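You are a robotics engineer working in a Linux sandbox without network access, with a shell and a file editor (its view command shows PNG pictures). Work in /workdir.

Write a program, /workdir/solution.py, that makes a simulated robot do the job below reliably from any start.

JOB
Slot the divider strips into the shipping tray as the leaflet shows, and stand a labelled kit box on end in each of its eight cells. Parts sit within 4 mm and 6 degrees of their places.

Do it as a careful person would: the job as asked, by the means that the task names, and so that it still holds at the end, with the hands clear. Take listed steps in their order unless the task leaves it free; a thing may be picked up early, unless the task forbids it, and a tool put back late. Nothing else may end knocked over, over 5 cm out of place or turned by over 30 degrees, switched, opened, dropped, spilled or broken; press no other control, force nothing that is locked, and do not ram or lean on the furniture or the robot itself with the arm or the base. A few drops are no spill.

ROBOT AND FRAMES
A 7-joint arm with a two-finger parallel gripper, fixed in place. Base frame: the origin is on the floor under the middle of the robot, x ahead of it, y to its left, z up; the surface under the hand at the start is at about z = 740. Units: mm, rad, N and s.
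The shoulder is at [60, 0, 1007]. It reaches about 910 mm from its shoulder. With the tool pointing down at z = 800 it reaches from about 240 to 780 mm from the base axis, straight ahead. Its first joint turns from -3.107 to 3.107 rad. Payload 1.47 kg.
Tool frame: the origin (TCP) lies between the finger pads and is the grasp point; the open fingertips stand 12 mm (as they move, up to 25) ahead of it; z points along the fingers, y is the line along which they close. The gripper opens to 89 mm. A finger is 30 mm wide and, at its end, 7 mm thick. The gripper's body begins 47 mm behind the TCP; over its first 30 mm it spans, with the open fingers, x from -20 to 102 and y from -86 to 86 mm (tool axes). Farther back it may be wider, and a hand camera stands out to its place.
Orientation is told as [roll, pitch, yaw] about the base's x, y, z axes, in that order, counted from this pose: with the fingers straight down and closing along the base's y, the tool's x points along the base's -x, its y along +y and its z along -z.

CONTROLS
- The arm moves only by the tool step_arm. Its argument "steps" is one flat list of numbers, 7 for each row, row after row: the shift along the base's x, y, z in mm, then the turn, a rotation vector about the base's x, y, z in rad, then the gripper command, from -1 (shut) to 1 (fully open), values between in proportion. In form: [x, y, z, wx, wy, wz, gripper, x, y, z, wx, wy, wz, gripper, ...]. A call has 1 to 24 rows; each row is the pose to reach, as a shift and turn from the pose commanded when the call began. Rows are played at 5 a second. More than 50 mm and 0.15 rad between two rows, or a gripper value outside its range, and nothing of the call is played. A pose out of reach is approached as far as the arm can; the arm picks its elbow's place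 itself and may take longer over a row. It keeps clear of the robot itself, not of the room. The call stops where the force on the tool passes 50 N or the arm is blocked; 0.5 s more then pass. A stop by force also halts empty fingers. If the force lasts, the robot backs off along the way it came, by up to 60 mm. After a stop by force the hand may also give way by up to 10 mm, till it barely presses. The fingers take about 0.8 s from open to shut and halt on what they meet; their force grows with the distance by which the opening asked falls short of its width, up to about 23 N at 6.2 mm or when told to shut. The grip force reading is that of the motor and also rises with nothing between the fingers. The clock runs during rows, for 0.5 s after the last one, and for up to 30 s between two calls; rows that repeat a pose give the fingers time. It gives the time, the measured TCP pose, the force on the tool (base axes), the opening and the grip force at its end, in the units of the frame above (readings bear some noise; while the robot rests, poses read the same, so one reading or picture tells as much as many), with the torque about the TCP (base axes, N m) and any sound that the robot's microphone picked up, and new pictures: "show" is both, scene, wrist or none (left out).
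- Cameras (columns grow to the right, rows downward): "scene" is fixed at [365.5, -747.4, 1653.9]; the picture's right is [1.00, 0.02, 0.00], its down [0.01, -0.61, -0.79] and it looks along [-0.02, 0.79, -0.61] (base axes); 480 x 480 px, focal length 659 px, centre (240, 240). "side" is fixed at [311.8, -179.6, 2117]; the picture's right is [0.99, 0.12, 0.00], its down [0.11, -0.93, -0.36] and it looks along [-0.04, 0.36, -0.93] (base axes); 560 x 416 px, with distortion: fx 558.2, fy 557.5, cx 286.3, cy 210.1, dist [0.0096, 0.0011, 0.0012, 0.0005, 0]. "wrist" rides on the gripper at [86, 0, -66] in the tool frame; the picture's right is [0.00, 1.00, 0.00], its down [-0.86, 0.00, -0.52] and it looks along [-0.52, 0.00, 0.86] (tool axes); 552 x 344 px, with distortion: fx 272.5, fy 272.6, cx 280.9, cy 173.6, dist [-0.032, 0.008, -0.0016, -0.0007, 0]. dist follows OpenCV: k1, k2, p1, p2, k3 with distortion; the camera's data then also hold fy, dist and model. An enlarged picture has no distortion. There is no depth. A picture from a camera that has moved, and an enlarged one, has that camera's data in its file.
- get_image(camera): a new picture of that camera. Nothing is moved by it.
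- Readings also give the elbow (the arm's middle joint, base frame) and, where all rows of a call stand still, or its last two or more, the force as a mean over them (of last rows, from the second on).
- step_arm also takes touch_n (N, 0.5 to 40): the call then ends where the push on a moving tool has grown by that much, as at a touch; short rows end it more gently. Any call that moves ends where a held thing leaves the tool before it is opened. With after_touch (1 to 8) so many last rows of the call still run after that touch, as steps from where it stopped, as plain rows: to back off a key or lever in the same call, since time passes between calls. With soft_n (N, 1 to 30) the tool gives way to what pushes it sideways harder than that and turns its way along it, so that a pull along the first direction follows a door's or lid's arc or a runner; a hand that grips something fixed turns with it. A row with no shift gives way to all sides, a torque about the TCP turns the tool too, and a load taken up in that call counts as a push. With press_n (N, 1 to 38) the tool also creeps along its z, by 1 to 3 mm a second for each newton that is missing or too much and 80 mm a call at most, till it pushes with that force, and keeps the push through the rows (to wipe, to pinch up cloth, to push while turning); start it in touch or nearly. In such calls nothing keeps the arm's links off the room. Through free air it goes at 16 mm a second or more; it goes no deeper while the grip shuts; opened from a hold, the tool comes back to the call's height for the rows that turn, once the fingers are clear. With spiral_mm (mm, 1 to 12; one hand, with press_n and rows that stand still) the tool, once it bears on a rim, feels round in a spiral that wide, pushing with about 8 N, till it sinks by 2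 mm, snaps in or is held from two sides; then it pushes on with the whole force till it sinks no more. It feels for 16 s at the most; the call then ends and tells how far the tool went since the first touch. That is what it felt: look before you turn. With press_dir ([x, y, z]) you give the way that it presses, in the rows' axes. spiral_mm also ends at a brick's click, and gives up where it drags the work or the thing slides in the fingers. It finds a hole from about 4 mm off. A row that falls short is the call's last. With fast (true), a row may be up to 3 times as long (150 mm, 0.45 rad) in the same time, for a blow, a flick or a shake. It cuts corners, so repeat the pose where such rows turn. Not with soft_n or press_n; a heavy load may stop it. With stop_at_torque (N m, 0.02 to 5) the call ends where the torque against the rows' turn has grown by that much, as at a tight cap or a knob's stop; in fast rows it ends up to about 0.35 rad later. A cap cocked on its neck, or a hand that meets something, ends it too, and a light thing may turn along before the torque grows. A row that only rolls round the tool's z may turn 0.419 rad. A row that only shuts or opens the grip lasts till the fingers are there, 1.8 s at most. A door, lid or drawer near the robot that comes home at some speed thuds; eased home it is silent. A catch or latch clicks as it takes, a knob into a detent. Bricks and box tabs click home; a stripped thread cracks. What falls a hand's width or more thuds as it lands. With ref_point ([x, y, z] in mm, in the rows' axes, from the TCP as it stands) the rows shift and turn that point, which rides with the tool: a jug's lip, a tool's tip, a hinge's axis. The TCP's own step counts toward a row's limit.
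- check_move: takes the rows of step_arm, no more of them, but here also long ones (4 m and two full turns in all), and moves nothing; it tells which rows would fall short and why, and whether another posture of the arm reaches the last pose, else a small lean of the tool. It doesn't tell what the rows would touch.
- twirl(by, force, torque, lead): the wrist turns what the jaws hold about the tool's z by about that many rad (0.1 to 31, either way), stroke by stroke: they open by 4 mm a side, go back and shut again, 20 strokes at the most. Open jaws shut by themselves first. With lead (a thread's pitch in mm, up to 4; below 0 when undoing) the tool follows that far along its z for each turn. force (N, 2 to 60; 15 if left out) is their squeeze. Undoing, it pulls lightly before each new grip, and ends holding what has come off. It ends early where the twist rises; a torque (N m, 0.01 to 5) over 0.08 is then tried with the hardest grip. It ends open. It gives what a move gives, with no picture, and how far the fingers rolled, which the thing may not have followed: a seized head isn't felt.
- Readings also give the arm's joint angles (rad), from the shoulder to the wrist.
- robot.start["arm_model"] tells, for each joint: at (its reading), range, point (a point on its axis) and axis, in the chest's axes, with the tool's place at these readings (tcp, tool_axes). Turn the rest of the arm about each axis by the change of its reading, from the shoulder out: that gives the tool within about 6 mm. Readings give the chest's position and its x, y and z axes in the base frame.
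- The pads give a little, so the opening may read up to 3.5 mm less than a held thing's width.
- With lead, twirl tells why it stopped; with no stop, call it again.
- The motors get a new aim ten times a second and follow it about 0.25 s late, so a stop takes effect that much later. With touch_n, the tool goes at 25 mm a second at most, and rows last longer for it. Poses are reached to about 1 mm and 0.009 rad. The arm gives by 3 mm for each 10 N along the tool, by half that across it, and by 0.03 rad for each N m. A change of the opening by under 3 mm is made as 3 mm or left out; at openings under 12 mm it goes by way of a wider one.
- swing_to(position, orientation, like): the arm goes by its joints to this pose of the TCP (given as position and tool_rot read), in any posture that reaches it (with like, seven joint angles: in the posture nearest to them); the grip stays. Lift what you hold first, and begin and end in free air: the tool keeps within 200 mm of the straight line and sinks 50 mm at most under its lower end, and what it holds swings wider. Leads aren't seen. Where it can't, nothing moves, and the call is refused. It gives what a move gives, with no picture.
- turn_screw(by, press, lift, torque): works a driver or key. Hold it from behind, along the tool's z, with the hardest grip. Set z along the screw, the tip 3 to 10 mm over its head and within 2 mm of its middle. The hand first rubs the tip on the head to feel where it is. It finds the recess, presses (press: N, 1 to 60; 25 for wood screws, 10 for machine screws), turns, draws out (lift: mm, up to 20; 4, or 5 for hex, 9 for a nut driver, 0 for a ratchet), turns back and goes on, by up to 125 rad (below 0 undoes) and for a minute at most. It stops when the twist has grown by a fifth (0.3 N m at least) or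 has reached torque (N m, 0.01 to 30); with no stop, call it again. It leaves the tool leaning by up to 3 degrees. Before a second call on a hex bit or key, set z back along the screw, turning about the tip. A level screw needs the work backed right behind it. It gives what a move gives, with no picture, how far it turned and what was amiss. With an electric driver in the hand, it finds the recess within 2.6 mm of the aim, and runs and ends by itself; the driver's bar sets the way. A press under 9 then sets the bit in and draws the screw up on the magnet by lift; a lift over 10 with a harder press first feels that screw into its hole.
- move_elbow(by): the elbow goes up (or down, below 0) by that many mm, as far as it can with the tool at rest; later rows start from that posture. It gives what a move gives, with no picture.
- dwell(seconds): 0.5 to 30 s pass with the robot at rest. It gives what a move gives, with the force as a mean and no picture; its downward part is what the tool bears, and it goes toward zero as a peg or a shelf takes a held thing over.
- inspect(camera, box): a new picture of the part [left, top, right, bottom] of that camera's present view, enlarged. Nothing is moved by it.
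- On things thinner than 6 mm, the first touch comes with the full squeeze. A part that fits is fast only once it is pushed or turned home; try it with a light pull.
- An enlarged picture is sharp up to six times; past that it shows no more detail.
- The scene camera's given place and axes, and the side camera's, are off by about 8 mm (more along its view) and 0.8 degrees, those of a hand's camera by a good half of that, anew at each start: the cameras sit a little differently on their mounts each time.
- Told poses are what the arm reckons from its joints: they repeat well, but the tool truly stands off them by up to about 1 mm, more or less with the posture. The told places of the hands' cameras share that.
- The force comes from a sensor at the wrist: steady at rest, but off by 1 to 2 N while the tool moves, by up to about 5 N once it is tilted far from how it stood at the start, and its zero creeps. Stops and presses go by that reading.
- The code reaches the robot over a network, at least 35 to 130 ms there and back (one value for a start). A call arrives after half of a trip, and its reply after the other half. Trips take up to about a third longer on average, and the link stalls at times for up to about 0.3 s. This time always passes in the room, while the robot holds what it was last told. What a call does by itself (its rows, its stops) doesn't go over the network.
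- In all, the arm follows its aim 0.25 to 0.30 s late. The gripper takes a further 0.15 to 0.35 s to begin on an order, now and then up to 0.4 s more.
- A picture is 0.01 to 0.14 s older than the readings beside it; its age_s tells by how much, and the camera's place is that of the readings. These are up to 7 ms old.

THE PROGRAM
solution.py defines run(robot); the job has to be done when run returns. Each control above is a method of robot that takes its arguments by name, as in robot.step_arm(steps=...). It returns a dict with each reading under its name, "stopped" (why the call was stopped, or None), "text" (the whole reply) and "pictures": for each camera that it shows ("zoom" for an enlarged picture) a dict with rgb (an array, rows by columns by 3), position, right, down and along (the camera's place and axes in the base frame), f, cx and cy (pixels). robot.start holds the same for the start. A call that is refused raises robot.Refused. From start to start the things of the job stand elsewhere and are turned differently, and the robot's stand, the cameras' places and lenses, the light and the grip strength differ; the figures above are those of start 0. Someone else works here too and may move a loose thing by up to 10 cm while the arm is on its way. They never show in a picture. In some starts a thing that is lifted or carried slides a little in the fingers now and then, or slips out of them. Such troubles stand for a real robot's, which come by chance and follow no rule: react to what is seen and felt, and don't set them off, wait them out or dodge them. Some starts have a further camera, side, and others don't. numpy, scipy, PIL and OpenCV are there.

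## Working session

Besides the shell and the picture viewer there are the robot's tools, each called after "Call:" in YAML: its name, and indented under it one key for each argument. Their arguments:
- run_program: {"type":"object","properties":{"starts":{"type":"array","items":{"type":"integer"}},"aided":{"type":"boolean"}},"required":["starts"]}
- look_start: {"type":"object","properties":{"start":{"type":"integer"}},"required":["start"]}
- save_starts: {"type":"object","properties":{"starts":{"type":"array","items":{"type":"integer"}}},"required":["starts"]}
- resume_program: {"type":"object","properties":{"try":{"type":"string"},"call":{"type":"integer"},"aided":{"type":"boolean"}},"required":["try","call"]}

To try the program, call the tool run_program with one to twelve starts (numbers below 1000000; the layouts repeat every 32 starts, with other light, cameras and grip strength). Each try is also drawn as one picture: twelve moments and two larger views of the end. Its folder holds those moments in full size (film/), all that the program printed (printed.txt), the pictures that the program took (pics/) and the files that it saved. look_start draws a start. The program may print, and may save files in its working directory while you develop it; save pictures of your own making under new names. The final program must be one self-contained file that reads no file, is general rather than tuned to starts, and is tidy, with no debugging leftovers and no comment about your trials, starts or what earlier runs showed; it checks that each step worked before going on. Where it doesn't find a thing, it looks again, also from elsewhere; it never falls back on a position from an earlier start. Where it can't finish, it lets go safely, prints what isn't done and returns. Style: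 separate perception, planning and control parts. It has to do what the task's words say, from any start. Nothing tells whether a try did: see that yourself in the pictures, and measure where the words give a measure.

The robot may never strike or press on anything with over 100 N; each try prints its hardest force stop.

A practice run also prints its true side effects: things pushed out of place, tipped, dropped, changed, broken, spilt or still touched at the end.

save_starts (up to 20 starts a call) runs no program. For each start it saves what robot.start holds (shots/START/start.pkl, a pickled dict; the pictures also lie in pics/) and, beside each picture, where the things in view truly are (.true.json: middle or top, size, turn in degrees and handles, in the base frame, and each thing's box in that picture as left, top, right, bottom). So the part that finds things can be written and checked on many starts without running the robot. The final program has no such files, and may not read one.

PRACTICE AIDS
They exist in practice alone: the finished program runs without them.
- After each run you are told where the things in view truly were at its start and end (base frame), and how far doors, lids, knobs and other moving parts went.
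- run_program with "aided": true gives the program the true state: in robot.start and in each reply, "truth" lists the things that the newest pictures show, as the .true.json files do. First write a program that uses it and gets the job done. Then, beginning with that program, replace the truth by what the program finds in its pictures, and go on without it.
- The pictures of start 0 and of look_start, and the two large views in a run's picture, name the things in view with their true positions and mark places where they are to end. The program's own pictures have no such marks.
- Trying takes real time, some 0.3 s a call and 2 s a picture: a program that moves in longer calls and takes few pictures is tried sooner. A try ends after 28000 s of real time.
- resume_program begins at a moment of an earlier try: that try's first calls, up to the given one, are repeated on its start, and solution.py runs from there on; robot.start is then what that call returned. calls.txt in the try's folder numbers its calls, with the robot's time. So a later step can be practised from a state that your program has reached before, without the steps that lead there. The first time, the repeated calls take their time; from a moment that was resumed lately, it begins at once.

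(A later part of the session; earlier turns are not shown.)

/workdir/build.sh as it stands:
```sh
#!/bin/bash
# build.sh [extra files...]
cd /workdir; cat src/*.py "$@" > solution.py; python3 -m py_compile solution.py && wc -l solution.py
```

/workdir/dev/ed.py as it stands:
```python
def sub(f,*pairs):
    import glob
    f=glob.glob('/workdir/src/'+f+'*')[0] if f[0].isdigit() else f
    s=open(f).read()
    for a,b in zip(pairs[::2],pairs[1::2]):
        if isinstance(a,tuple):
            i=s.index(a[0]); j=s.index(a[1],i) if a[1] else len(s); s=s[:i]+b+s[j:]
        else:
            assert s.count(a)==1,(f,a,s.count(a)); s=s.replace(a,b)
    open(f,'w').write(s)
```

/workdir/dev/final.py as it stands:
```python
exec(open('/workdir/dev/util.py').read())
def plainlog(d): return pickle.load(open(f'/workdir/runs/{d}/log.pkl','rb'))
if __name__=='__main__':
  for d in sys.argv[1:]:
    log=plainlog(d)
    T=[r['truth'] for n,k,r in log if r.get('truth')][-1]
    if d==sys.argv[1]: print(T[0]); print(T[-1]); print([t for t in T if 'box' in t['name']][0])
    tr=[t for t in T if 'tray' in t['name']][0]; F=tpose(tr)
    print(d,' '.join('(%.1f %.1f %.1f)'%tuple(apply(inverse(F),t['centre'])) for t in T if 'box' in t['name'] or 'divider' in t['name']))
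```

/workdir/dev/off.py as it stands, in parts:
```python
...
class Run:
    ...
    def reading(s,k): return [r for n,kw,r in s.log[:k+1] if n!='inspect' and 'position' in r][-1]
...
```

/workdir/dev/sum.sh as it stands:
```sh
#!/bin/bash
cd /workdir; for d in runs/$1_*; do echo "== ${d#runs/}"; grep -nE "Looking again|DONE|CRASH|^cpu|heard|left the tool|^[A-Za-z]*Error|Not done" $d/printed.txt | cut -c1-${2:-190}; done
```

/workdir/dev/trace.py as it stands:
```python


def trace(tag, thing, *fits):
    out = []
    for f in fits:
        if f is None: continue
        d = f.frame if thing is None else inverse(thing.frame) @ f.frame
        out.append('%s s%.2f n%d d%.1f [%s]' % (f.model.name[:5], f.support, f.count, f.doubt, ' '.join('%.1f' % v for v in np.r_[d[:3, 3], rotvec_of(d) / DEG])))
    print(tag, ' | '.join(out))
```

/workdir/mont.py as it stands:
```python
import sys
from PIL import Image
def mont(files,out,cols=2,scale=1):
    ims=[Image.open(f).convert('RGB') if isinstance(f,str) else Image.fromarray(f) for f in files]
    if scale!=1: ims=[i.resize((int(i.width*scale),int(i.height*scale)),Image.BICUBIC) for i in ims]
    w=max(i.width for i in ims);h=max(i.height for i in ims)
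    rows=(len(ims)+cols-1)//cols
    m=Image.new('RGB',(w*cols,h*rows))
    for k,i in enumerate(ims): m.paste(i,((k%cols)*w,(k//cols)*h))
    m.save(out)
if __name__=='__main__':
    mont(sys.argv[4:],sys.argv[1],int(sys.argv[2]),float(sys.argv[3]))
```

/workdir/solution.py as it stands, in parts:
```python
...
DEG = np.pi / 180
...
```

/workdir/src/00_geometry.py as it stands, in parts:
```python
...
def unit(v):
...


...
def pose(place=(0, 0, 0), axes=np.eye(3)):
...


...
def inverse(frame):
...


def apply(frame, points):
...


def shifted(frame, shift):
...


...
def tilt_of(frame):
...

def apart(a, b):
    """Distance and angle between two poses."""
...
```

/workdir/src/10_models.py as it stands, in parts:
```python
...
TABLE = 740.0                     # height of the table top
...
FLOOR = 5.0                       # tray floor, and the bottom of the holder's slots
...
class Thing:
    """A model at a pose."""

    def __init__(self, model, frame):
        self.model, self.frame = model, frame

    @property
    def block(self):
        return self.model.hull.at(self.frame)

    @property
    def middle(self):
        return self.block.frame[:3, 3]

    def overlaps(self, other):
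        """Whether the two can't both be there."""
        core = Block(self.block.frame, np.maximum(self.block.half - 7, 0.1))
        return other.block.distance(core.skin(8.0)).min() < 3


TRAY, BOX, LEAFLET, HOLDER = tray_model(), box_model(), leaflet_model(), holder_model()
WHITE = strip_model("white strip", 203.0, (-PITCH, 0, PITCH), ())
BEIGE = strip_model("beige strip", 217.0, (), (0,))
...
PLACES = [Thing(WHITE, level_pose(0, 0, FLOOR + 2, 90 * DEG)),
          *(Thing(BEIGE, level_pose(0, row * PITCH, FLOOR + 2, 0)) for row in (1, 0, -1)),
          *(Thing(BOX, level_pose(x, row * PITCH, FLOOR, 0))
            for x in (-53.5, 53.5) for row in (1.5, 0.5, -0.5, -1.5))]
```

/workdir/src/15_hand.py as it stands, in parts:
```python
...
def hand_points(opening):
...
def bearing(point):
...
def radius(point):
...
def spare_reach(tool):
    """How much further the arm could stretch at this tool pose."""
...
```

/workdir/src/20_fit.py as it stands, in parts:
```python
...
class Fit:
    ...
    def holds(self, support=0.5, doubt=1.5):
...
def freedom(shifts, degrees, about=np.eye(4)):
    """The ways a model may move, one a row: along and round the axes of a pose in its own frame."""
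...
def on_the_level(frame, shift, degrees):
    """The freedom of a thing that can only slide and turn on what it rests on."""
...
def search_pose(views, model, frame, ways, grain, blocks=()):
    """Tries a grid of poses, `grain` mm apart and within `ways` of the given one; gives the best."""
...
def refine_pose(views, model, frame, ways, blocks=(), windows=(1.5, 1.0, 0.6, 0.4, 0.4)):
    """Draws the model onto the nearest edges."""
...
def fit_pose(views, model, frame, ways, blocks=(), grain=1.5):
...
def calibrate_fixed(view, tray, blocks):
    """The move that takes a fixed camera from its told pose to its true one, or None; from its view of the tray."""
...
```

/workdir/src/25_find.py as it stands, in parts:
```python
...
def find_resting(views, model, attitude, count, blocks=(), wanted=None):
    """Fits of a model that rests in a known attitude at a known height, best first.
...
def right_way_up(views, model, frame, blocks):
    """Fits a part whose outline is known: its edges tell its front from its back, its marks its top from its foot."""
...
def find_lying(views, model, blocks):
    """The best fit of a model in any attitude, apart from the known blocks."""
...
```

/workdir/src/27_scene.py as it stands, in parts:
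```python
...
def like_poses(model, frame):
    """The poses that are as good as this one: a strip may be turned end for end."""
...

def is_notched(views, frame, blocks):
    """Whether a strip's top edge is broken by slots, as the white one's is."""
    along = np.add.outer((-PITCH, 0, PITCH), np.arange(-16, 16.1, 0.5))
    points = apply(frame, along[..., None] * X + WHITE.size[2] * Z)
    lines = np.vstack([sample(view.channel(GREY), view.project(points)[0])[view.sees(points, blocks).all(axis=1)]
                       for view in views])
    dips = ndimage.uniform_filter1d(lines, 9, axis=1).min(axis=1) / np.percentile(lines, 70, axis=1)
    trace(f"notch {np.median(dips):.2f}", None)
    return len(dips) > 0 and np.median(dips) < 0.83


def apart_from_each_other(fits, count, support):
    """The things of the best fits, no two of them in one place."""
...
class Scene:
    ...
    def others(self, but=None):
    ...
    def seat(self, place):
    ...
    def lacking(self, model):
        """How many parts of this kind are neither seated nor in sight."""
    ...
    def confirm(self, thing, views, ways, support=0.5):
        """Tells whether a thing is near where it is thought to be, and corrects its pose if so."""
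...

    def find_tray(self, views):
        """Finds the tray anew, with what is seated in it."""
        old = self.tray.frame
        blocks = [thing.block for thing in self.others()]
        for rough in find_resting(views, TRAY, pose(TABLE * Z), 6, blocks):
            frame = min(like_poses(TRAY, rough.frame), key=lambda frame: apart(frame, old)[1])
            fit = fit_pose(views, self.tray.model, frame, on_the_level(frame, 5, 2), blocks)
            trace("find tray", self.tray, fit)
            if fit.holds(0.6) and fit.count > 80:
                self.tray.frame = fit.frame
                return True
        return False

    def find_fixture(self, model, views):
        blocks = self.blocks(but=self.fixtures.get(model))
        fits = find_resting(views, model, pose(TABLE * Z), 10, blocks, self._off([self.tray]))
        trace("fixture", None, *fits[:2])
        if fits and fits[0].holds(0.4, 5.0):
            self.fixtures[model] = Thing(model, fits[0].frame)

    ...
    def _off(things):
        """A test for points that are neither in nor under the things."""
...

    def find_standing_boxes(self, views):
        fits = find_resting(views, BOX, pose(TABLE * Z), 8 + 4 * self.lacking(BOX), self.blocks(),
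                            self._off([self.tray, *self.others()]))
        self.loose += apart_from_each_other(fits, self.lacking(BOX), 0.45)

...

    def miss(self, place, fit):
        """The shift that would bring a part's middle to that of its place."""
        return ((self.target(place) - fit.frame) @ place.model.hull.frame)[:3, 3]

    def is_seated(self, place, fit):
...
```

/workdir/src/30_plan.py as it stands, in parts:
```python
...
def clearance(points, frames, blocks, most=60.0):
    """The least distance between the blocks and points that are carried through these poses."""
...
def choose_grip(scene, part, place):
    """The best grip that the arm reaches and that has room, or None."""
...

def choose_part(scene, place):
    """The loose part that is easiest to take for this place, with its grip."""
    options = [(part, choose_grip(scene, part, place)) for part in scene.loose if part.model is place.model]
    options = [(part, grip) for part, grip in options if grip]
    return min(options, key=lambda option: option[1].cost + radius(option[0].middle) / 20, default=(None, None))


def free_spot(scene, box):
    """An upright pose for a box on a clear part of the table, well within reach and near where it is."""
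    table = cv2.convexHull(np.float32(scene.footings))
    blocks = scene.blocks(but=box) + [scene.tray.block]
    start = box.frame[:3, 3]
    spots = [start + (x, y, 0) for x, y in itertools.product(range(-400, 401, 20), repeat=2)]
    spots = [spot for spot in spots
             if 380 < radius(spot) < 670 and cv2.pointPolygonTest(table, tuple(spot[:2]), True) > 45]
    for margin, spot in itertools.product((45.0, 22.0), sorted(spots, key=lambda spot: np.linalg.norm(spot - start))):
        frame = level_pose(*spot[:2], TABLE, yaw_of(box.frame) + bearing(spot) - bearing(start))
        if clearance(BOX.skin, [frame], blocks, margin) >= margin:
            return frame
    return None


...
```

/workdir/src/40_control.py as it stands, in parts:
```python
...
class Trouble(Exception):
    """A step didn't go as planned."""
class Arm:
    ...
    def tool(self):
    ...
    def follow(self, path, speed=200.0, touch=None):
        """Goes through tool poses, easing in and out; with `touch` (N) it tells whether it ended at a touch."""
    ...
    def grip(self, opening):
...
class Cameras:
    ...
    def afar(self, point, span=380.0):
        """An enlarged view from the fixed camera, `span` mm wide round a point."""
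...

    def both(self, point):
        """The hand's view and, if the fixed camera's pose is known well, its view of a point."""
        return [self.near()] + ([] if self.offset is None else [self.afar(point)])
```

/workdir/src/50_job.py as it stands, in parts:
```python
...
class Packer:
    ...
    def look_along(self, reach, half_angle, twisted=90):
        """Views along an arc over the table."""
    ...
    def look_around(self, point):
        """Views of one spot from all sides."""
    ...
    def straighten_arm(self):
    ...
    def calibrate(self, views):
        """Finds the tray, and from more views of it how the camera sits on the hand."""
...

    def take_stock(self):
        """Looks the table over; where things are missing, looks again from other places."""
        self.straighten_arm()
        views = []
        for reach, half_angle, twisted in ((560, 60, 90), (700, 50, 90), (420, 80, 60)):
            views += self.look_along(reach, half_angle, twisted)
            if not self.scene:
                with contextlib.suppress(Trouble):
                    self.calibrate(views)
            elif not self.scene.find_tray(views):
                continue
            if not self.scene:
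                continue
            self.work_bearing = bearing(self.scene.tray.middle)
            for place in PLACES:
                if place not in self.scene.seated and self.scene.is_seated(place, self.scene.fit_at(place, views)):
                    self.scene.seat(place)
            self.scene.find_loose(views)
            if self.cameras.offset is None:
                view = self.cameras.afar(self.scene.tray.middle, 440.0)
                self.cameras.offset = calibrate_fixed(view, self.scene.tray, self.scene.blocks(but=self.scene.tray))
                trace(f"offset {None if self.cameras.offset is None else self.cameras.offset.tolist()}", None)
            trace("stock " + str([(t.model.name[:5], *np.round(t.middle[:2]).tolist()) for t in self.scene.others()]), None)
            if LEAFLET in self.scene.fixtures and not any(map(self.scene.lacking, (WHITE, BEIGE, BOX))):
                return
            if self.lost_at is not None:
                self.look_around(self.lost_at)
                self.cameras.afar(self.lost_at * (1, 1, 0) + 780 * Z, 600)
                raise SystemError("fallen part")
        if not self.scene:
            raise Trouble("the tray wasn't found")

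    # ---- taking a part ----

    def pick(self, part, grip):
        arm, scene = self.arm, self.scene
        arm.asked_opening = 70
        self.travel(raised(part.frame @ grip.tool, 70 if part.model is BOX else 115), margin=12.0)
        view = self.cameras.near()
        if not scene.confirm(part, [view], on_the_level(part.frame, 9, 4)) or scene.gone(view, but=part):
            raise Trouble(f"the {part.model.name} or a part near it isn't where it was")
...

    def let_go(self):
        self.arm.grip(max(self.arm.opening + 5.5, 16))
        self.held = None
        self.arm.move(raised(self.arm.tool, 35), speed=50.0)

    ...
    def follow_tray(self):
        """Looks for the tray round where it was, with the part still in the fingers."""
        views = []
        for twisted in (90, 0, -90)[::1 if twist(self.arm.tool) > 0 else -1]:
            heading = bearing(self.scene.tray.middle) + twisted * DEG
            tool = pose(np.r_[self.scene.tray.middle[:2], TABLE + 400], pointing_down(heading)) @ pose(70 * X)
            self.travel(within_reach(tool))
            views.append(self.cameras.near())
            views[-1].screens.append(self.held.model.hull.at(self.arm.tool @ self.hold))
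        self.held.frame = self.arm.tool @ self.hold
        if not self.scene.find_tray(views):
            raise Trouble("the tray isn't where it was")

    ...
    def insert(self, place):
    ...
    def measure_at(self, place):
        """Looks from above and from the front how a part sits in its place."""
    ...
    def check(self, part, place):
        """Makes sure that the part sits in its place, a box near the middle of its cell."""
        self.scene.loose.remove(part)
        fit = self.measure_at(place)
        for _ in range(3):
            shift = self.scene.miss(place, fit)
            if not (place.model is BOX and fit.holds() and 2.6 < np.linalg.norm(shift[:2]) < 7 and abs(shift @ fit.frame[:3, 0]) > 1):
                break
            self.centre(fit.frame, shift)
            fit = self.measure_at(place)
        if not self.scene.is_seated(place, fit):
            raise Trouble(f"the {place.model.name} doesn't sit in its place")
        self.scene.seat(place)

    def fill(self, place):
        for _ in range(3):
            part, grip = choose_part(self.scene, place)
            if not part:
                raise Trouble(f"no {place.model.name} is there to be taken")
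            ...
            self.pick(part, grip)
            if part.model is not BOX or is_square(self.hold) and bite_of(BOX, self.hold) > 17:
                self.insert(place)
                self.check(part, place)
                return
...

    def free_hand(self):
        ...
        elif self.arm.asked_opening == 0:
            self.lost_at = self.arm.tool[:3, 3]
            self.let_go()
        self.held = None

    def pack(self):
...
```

View /workdir/start0/pics/000_scene.png

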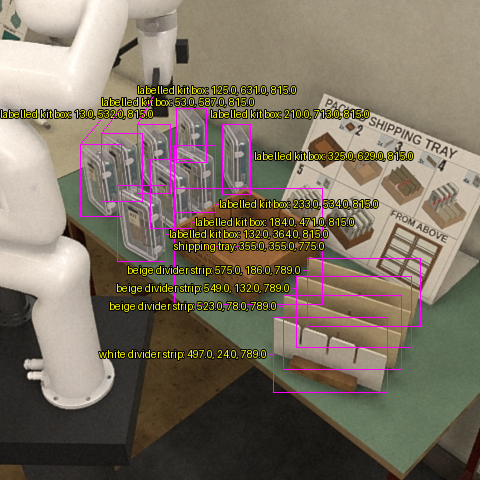

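```bash
cd /workdir && python3 dev/slides.py 021 009 010 008 2>&1 | grep -v "picks [0-9]* $" | cut -c1-260; cat dev/util.py
```

```text
008_start0 picks 1 p1 #37 OUT z944 dt4
008_start2 picks 15 p4b #184 dt18 dz98 [ 1 -2  0]; p12l #637 dt2 dz11 [-1 -4  3]; p13l #684 dt61 dz244 [-1 -2  0]; p14l #723 dt12 dz178 [0 2 0]
009_start1 picks 1 p1w #61 dt41 dz94 [-4  1 -7]; p1w #83 dt72 dz89 [-2 -1 -8]; p1w #142 dt158 dz82 [-1  0 -2]
009_start4 picks 13 p4b #117 dt12 dz112 [ 1  2 -1]; p13l #363 dt12 dz177 [-1  2  0]
009_start7 picks 12 p7l #194 dt7 dz176 [-1 -1  3]; p8l #218 dt7 dz176 [ 0 -1  5]; p11l #306 dt17 dz98 [-1  0  5]
009_start8 picks 13 p1w #86 dt81 dz72 [-2 -1 -1]; p2b #217 dt115 dz100 [-2  0 -3]; p3b #337 dt105 dz101 [-1  0 -3]; p4b #442 dt91 dz81 [-1  1 -2]; p4b #470 dt132 dz82 [ 0  1 -2]
010_start1 picks 6 p1w #38 dt9 dz87 [0 0 3]; p2b #70 dt2 dz24 [ 5 -1 19]; p2b #75 dt12 dz134 [3 1 8]; p3b #118 dt16 dz94 [0 1 2]; p4b #139 dt8 dz105 [2 1 3]
010_start16 picks 5 p5l #153 dt2 dz12 [ 1  0 11]; p5 #156 OUT z1083 dt7
010_start8 picks 6 p2b #89 dt30 dz111 [-2  0 -6]
021_start33 picks 13 p13l #380 dt2 dz10 [ 0 -6  2]
021_start34 picks 14 p2 #63 OUT z927 dt4; p3b #94 dt12 dz113 [0 1 4]; p7l #220 dt8 dz177 [-1 -1  5]; p13l #399 dt2 dz8 [-1 -8  3]
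021_start35 picks 15 p4b #118 dt10 dz112 [ 0 -1  3]; p12 #333 OUT z975 dt4
021_start36 picks 10 p10 #303 OUT z1073 dt7
021_start37 picks 16 p4b #138 dt2 dz24 [ 6  1 24]
021_start40 picks 13 p12l #381 dt2 dz12 [ 0 -3  0]
021_start41 picks 6 p6 #191 OUT z1058 dt7
021_start42 picks 14 p1w #38 dt9 dz88 [-1  3  1]; p4b #123 dt10 dz112 [ 3 -3 -1]; p5l #156 dt8 dz119 [ 0 -2 -1]; p13l #381 dt2 dz11 [-1 -5  2]
021_start43 picks 11 p3b #99 dt8 dz112 [1 0 4]; p11l #327 dt9 dz175 [-1  0  4]
import os; os.environ["OMP_NUM_THREADS"]=os.environ["OPENBLAS_NUM_THREADS"]="1"
import json,glob,sys,os,pickle
sys.path.insert(0,'/workdir')
exec(''.join(open(f).read() for f in sorted(glob.glob('/workdir/src/*.py'))))
exec(open('/workdir/dev/trace.py').read())
from PIL import Image
from mont import mont
np.set_printoptions(precision=2,suppress=True,linewidth=160)
def loadpic(path):
    d=json.load(open(path[:-4]+'.json')); d['rgb']=np.array(Image.open(path).convert('RGB')); return d
def draw(view,items,s=2,blocks=()):
    im=cv2.resize(view.rgb.astype(np.uint8),None,fx=s,fy=s,interpolation=cv2.INTER_CUBIC)
    for model,fit in items:
        fr=fit.frame if hasattr(fit,'frame') else fit
        P=apply(fr,model.points); ok=view.sees(P,[b.grown(-.3).at(fr) for b in model.opaque]+list(blocks))
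        good=set()
        for m in getattr(fit,'matches',()):
            if m[0] is view: good=set(m[1])
        for i,p in zip(np.flatnonzero(ok),view.project(P[ok])[0]):
            cv2.circle(im,tuple(int(round(x)) for x in ((p+.5)*s-.5)*16),20,(0,255,0) if i in good else (255,0,0),-1,cv2.LINE_AA,4)
    return im
def v6(T): return np.r_[T[:3,3],rotvec_of(T)/DEG]
def loadrun(d):
    """list of (name,kw,reply) with rgb restored"""
    d=d if d.startswith('/') else '/workdir/runs/'+d
    log=pickle.load(open(glob.glob(d+'/**/log.pkl',recursive=True)[0],'rb'))
    files={}
    for f in sorted(glob.glob(d+'/pics/*.png'),key=lambda f:int(os.path.basename(f).split('_')[0])): files.setdefault(f[:-4].split('_')[-1],[]).append(f)
    for name,kw,rep in log:
        for cam,p in rep['pictures'].items():
            if files.get(cam):
                p['file']=files[cam].pop(0); p['rgb']=np.array(Image.open(p['file']).convert('RGB'))
    return log
def tool_of(rep): return pose(rep['position'],Rotation.from_euler('xyz',rep['tool_rot']).as_matrix()@pointing_down(np.pi))
def runviews(log,mount=np.eye(4)):
    V=[];last=None
    for k,(name,kw,rep) in enumerate(log):
        if name=='inspect':
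            if kw['camera']!='wrist': continue
            v=View(rep['pictures']['zoom'],mount,[b.grown(1.5).at(tool_of(last)) for b in finger_blocks(last['opening'])])
            v.call=k; v.truth=rep.get('truth'); v.tool=tool_of(last); V.append(v)
        elif 'position' in rep: last=rep
    return V
def truths(log):
    T={}
    for n,k,r in log:
        for t in r.get('truth',[]): T.setdefault((t['name'],tuple(t['centre'])),t)
    return list(T.values())
def tpose(t): return level_pose(*t['centre'][:2],t['foot_top_z'][0],t['yaw']*DEG)
STARTS=(0,3,4,5,6,7,8,9,11,13,16)
def data006(s):
    m,T=pickle.load(open('/workdir/dev/mounts006.pkl','rb'))[s]
    log=loadrun(f'006_start{s}'); return runviews(log,m),truths(log),T
def runmount(d):
    import re
    l=[l for l in open(f'/workdir/runs/{d}/printed.txt') if l.startswith('mount')][0]
    a,b,c=[np.array(x.split(),float) for x in re.findall(r'\[(.*?)\]',l)]
    return pose(a,turn(b*DEG))
def rv(d):
    log=loadrun(d); return log,{v.call:v for v in runviews(log,runmount(d))}
```

```bash
cd /workdir && python3 -c "
import pickle,json
s=pickle.load(open('runs/021_start41/first.pkl','rb'))
print(json.dumps(s['arm_model'])[:1500]); print(s.keys())
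"; ls shots | wc -l; ls dev
```

```text
{"at": [0.48642, 0.01309, 0.06388, 1.68651, -0.00175, 1.44217, -2.59094], "range": [[-3.05433, 3.05433], [-2.02458, 2.05949], [-3.05433, 3.05433], [-0.05236, 3.15905], [-3.05433, 3.05433], [-1.65806, 3.10669], [-3.05433, 3.05433]], "point": [[60.0, 0.0, 0.0], [60.0, 0.0, 0.0], [63.4, 1.8, 293.0], [108.1, 29.2, 292.3], [406.2, 212.1, 325.1], [406.2, 212.1, 325.1], [470.9, 251.7, 228.1]], "axis": [[0.0, 0.0, 1.0], [-0.4675, 0.884, 0.0], [0.0116, 0.0061, 0.9999], [-0.523, 0.8524, 0.0008], [0.8452, 0.5187, -0.1285], [-0.5232, 0.8522, -0.0009], [0.0003, -0.0009, -1.0]], "slides": [false, false, false, false, false, false, false], "tcp": [471.0, 251.6, 78.3], "tool_axes": [[-1.0, 0.0001, -0.0003], [0.0001, 1.0, -0.0009], [0.0003, -0.0009, -1.0]]}
dict_keys(['stopped', 'text', 't', 'position', 'tool_rot', 'contact_force', 'ft_torque', 'opening', 'gripper_force', 'joint angles', 'elbow', 'chest position', 'chest axes', 'truth', 'pictures', 'arm_model'])
20
aided1.py
base0.py
collect1.py
collect2.py
ed.py
exp1.py
exp2.py
exp3.py
exp4.py
exp5.py
exp6.py
exp7.py
final.py
harness.py
mounts006.pkl
off.py
post.py
slides.py
stop.py
sum.sh
t1.py
t2.py
t3.py
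t4.py
t5.py
t6.py
t7.py
trace.py
util.py
```

```bash
cd /workdir && cat > /tmp/e.py <<'EOF'
exec(open('/workdir/dev/ed.py').read())
sub('10','''    def overlaps(self, other):''','''    @property
    def upright(self):
        return tilt_of(self.frame) < 7 * DEG

    def overlaps(self, other):''')
sub('27',
('    def find_tray(self, views):','    def find_fixture'),'''    def find_tray(self, views):
        """Finds the tray anew, with what is seated in it."""
        old = self.tray.frame
        blocks = [thing.block for thing in self.others()]
        guesses = [min(like_poses(TRAY, rough.frame), key=lambda frame: apart(frame, old)[1])
                   for rough in find_resting(views, TRAY, pose(TABLE * Z), 6, blocks)]
        fit = max((fit_pose(views, self.tray.model, guess, on_the_level(guess, 6, 2), blocks)
                   for guess in (old, *guesses)), key=lambda fit: fit.merit)
        trace("find tray", self.tray, fit)
        if fit.holds() and fit.count > 80:
            self.tray.frame = fit.frame
        return self.tray.frame is fit.frame

''',
('    def find_standing_boxes','    def miss('),'''    def _standing_boxes(self, views):
        fits = find_resting(views, BOX, pose(TABLE * Z), 8 + 4 * self.lacking(BOX), self.blocks(),
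                            self._off([self.tray, *self.others()]))
        return apart_from_each_other(fits, self.lacking(BOX), 0.45)

    def _standing_strips(self, views):
        wanted = self._off([self.tray, *self.others(but=self.fixtures.get(HOLDER))])
        fits = [fit for model in (WHITE, BEIGE) if self.lacking(model)
                for fit in find_resting(views, model, pose((TABLE + FLOOR) * Z), 30, self.blocks(), wanted)]
        strips = apart_from_each_other(fits, self.lacking(WHITE) + self.lacking(BEIGE), 0.5)
        for strip in strips:
            strip.model = WHITE if is_notched(views, strip.frame, self.blocks()) else BEIGE
            if self.lacking(strip.model) and self.confirm(strip, views, freedom((18, 2, 0), (0, 0, 1))):
                yield strip

    def _add(self, fit):
        """Takes up a part that was fitted in any attitude, if the fit is good."""
        part = Thing(fit.model, fit.frame)
        trace("add", None, fit)
        good = fit.holds(0.55) and not any(part.overlaps(other) for other in self.loose)
        self.loose += [part] * good
        return good

    def find_standing(self, views):
        """Finds the things outside the tray, all of which stand upright."""
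        self.loose = []
        self.fixtures.pop(HOLDER, None)
        self.find_fixture(LEAFLET, views)
        if self.lacking(BOX):
            self.loose += self._standing_boxes(views)
        for strip in self._standing_strips(views):
            self.loose.append(strip)
        self.find_fixture(HOLDER, views)
        corners = np.vstack([thing.block.corners() for thing in (self.tray, *self.others())])
        self.footings += list(corners[corners[:, 2] < TABLE + 3, :2])

    def find_fallen(self, views, before):
        """Looks closer at the standing parts that are not where they were before, and for the rest in any attitude."""
        for part in [part for part in self.loose if not any(is_like(part, old) for old in before)]:
            self.loose.remove(part)
            self._add(right_way_up(views, part.model, part.frame, self.blocks()))
        for model in (BOX, WHITE, BEIGE):
            while self.lacking(model) and self._add(find_lying(views, model, self.blocks())):
                pass

    def fit_at(self, place, views):
        """Fits a part where it should sit in the tray, or somewhat above."""
        target = Thing(place.model, self.target(place))
        blocks = self.blocks(but=next((part for part in self.loose if is_like(part, target)), None))
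        top = pose(Z * place.model.size[2])
        rough = search_pose(views, place.model, target.frame, freedom((8, 8, 10), (0, 0, 2), top), 1.5, blocks)
        fit = refine_pose(views, place.model, rough, freedom((8, 8, 10), (2, 4, 3), top), blocks)
        trace("at place", target, fit)
        return fit

''',
'def is_notched(','''def is_like(thing, other):
    """Whether two things are of one kind and at about one pose."""
    return thing.model is other.model and any(np.all(np.less(apart(frame, other.frame), (8, 6 * DEG)))
                                              for frame in like_poses(thing.model, thing.frame))


def is_notched(''')
sub('30',
('def choose_part(','def free_spot'),'''def lifting_spot(scene, box):
    """Where a box is lifted: beside the tray, away from the table's edges and well within reach."""
    side = np.sign(apply(inverse(scene.tray.frame), box.middle)[0])
    return apply(scene.tray.frame, (205 * side, 15, BOX.size[2] / 2))


def low_way(scene, box, tool):
    """Tool poses that carry a held box just over the table toward its lifting spot, as far as the way is clear."""
    way = (lifting_spot(scene, box) - box.middle) * (1, 1, 0)
    points = np.vstack([hand_points(int(BOX.size[1])), apply(inverse(tool) @ box.frame, BOX.skin)])
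    blocks = scene.blocks(but=box)
    margin = clearance(points, [tool], blocks, 12.0) - 1
    steps = (shifted(tool, distance * unit(way)) for distance in np.arange(10, np.linalg.norm(way), 10))
    return list(itertools.takewhile(
        lambda step: spare_reach(step) > 0 and clearance(points, [step], blocks) > max(margin, 3.0), steps))


def choose_part(scene, place):
    """The loose part that is easiest to take for this place, with its grip."""
    def cost(part, grip):
        return grip.cost + np.linalg.norm(part.middle - lifting_spot(scene, part)) / 4

    options = [(part, choose_grip(scene, part, place)) for part in scene.loose if part.model is place.model and part.upright]
    return min((option for option in options if option[1]), key=lambda option: cost(*option), default=(None, None))


''')
sub('50',
('    def take_stock','    # ---- taking a part'),'''    def take_stock(self):
        """Looks the table over; where things are missing, looks again from other places."""
        self.straighten_arm()
        before = self.scene.loose if self.scene else []
        views = [] if self.lost_at is None else self.look_around(self.lost_at)
        for reach, half_angle, twisted in ((560, 60, 90), (700, 50, 90), (420, 80, 60)):
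            views += self.look_along(reach, half_angle, twisted)
            if not self.scene:
                with contextlib.suppress(Trouble):
                    self.calibrate(views)
            elif not self.scene.find_tray(views + self.cameras.fixed(self.scene.tray.middle)):
                continue
            if not self.scene:
                continue
            self.work_bearing = bearing(self.scene.tray.middle)
            for place in PLACES:
                if place not in self.scene.seated and self.scene.is_seated(place, self.scene.fit_at(place, views)):
                    self.scene.seat(place)
            self.scene.find_standing(views)
            if self.lost_at is not None:
                self.scene.find_fallen(views, before)
            if self.cameras.offset is None:
                view = self.cameras.afar(self.scene.tray.middle, 440.0)
                self.cameras.offset = calibrate_fixed(view, self.scene.tray, self.scene.blocks(but=self.scene.tray))
            trace("stock " + str([(t.model.name[:5], *np.round(t.middle[:2]).tolist(), round(tilt_of(t.frame) / DEG)) for t in self.scene.others()]), None)
            if LEAFLET in self.scene.fixtures and not any(map(self.scene.lacking, (WHITE, BEIGE, BOX))):
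                return
        if not self.scene:
            raise Trouble("the tray wasn't found")

''',
'''        views.append(self.cameras.near())
        if arm.askew:''','''        views += self.cameras.both(scene.tray.middle)
        if arm.askew:''',
'''        self.scene.loose.remove(part)
        fit = self.measure_at(place)''','''        fit = self.measure_at(place)''',
'''        self.scene.seat(place)

    def fill''','''        self.scene.loose.remove(part)
        self.scene.seat(place)

    def fill''',
'''                self.insert(place)
''','''                if part.model is BOX:
                    self.carry_low()
                self.insert(place)
''',
'''    def let_go(self):''','''    def carry_low(self):
        way = low_way(self.scene, self.held, self.arm.tool)
        if len(way) > 1:
            self.arm.follow(way, speed=140.0)

    def let_go(self):''',
'''            self.lost_at = self.arm.tool[:3, 3]
''','''            self.lost_at = self.arm.tool[:3, 3]
            self.scene.loose = [part for part in self.scene.loose if part is not self.held]
''')
sub('40',('    def both(self',None),'''    def fixed(self, point):
        """The fixed camera's view of a point in a list, which is empty unless that camera's pose is known well."""
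        return [] if self.offset is None else [self.afar(point)]

    def both(self, point):
        return [self.near(), *self.fixed(point)]


''')
EOF
python3 /tmp/e.py
cat > dev/drop.py <<'EOF'


def emulate(p, rec, picks, salt=0, span=(2.5, 7.5)):
    """Opens the fingers once in mid-carry, as a stand-in for a slip."""
    rng = np.random.default_rng(int(abs(rec.start['pictures']['scene']['position'][0]) * 1000) + salt)
    which, when = rng.choice(picks), rng.uniform(*span)
    print('DROP plan', which, round(when, 1))
    st = dict(t0=None, done=False)
    plain = p.arm._call
    def call(control, **kw):
        if not p.held: st['t0'] = None
        elif st['t0'] is None: st['t0'] = p.arm.reading['t']
        if not st['done'] and p.held and len(p.scene.seated) == which and 'steps' in kw:
            rows = np.reshape(kw['steps'], (-1, 7))
            k = int(max(0, (st['t0'] + when - rec.log[-1][2].get('t', p.arm.reading['t'])) / 0.2))
            if k < len(rows) - 2:
                st['done'] = True
                rows = rows[:k + 4]; rows[k:, 6] = 2 * (p.held.model.size[1] + 9) / 89 - 1
                with contextlib.suppress(Trouble): plain(control, **dict(kw, steps=rows.ravel().tolist()))
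                with contextlib.suppress(Trouble): plain(control, steps=[0, 0, 0, 0, 0, 0, -1])
                print('DROP at call', len(rec.log) - 1, apply(inverse(p.scene.tray.frame), (p.arm.tool @ p.hold)[:3, 3]))
                raise Trouble('the held thing left the tool (emulated)')
        return plain(control, **kw)
    p.arm._call = call
    return st
def report(p, rec, since):
    T = {}
    for n, k, r in rec.log[since:]:
        for t in r.get('truth', []): T[(t['name'], tuple(np.round(np.array(t['centre']) / 8)))] = t
    back = inverse(p.scene.tray.frame)
    for t in T.values():
        if t['tilt'] > 4 and ('box' in t['name'] or 'divider' in t['name']):
            near = min(p.scene.loose, key=lambda x: np.linalg.norm(x.middle - t['centre']), default=None)
            print('TRUE', t['name'][:12], 'tray frame', apply(back, t['centre']).round(), 'r', round(radius(t['centre'])), 'tilt', t['tilt'], t['foot_top_z'],
                  'found', near and (near.model.name[:5], (near.middle - t['centre']).round(1), round(tilt_of(near.frame) / DEG), round(np.arcsin(abs(near.frame[2, 1])) / DEG)))
EOF
cat > dev/exp8.py <<'EOF'


def experiment(p, rec):
    st = emulate(p, rec, PICKS)
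    stock = p.take_stock
    def take():
        since = len(rec.log)
        stock()
        if p.lost_at is not None:
            report(p, rec, since); print('END at call', len(rec.log) - 1); raise SystemExit
    p.take_stock = take
    with contextlib.suppress(SystemExit): p.pack()
EOF
echo "PICKS = (0, 1, 2, 3)" > dev/cfg.py; ./build.sh dev/trace.py dev/drop.py dev/cfg.py dev/exp8.py dev/harness.py
sed -i 's/Looking again|DONE/Looking again|DROP|TRUE|END at|DONE/' dev/sum.sh
```

```text
1834 solution.py
```

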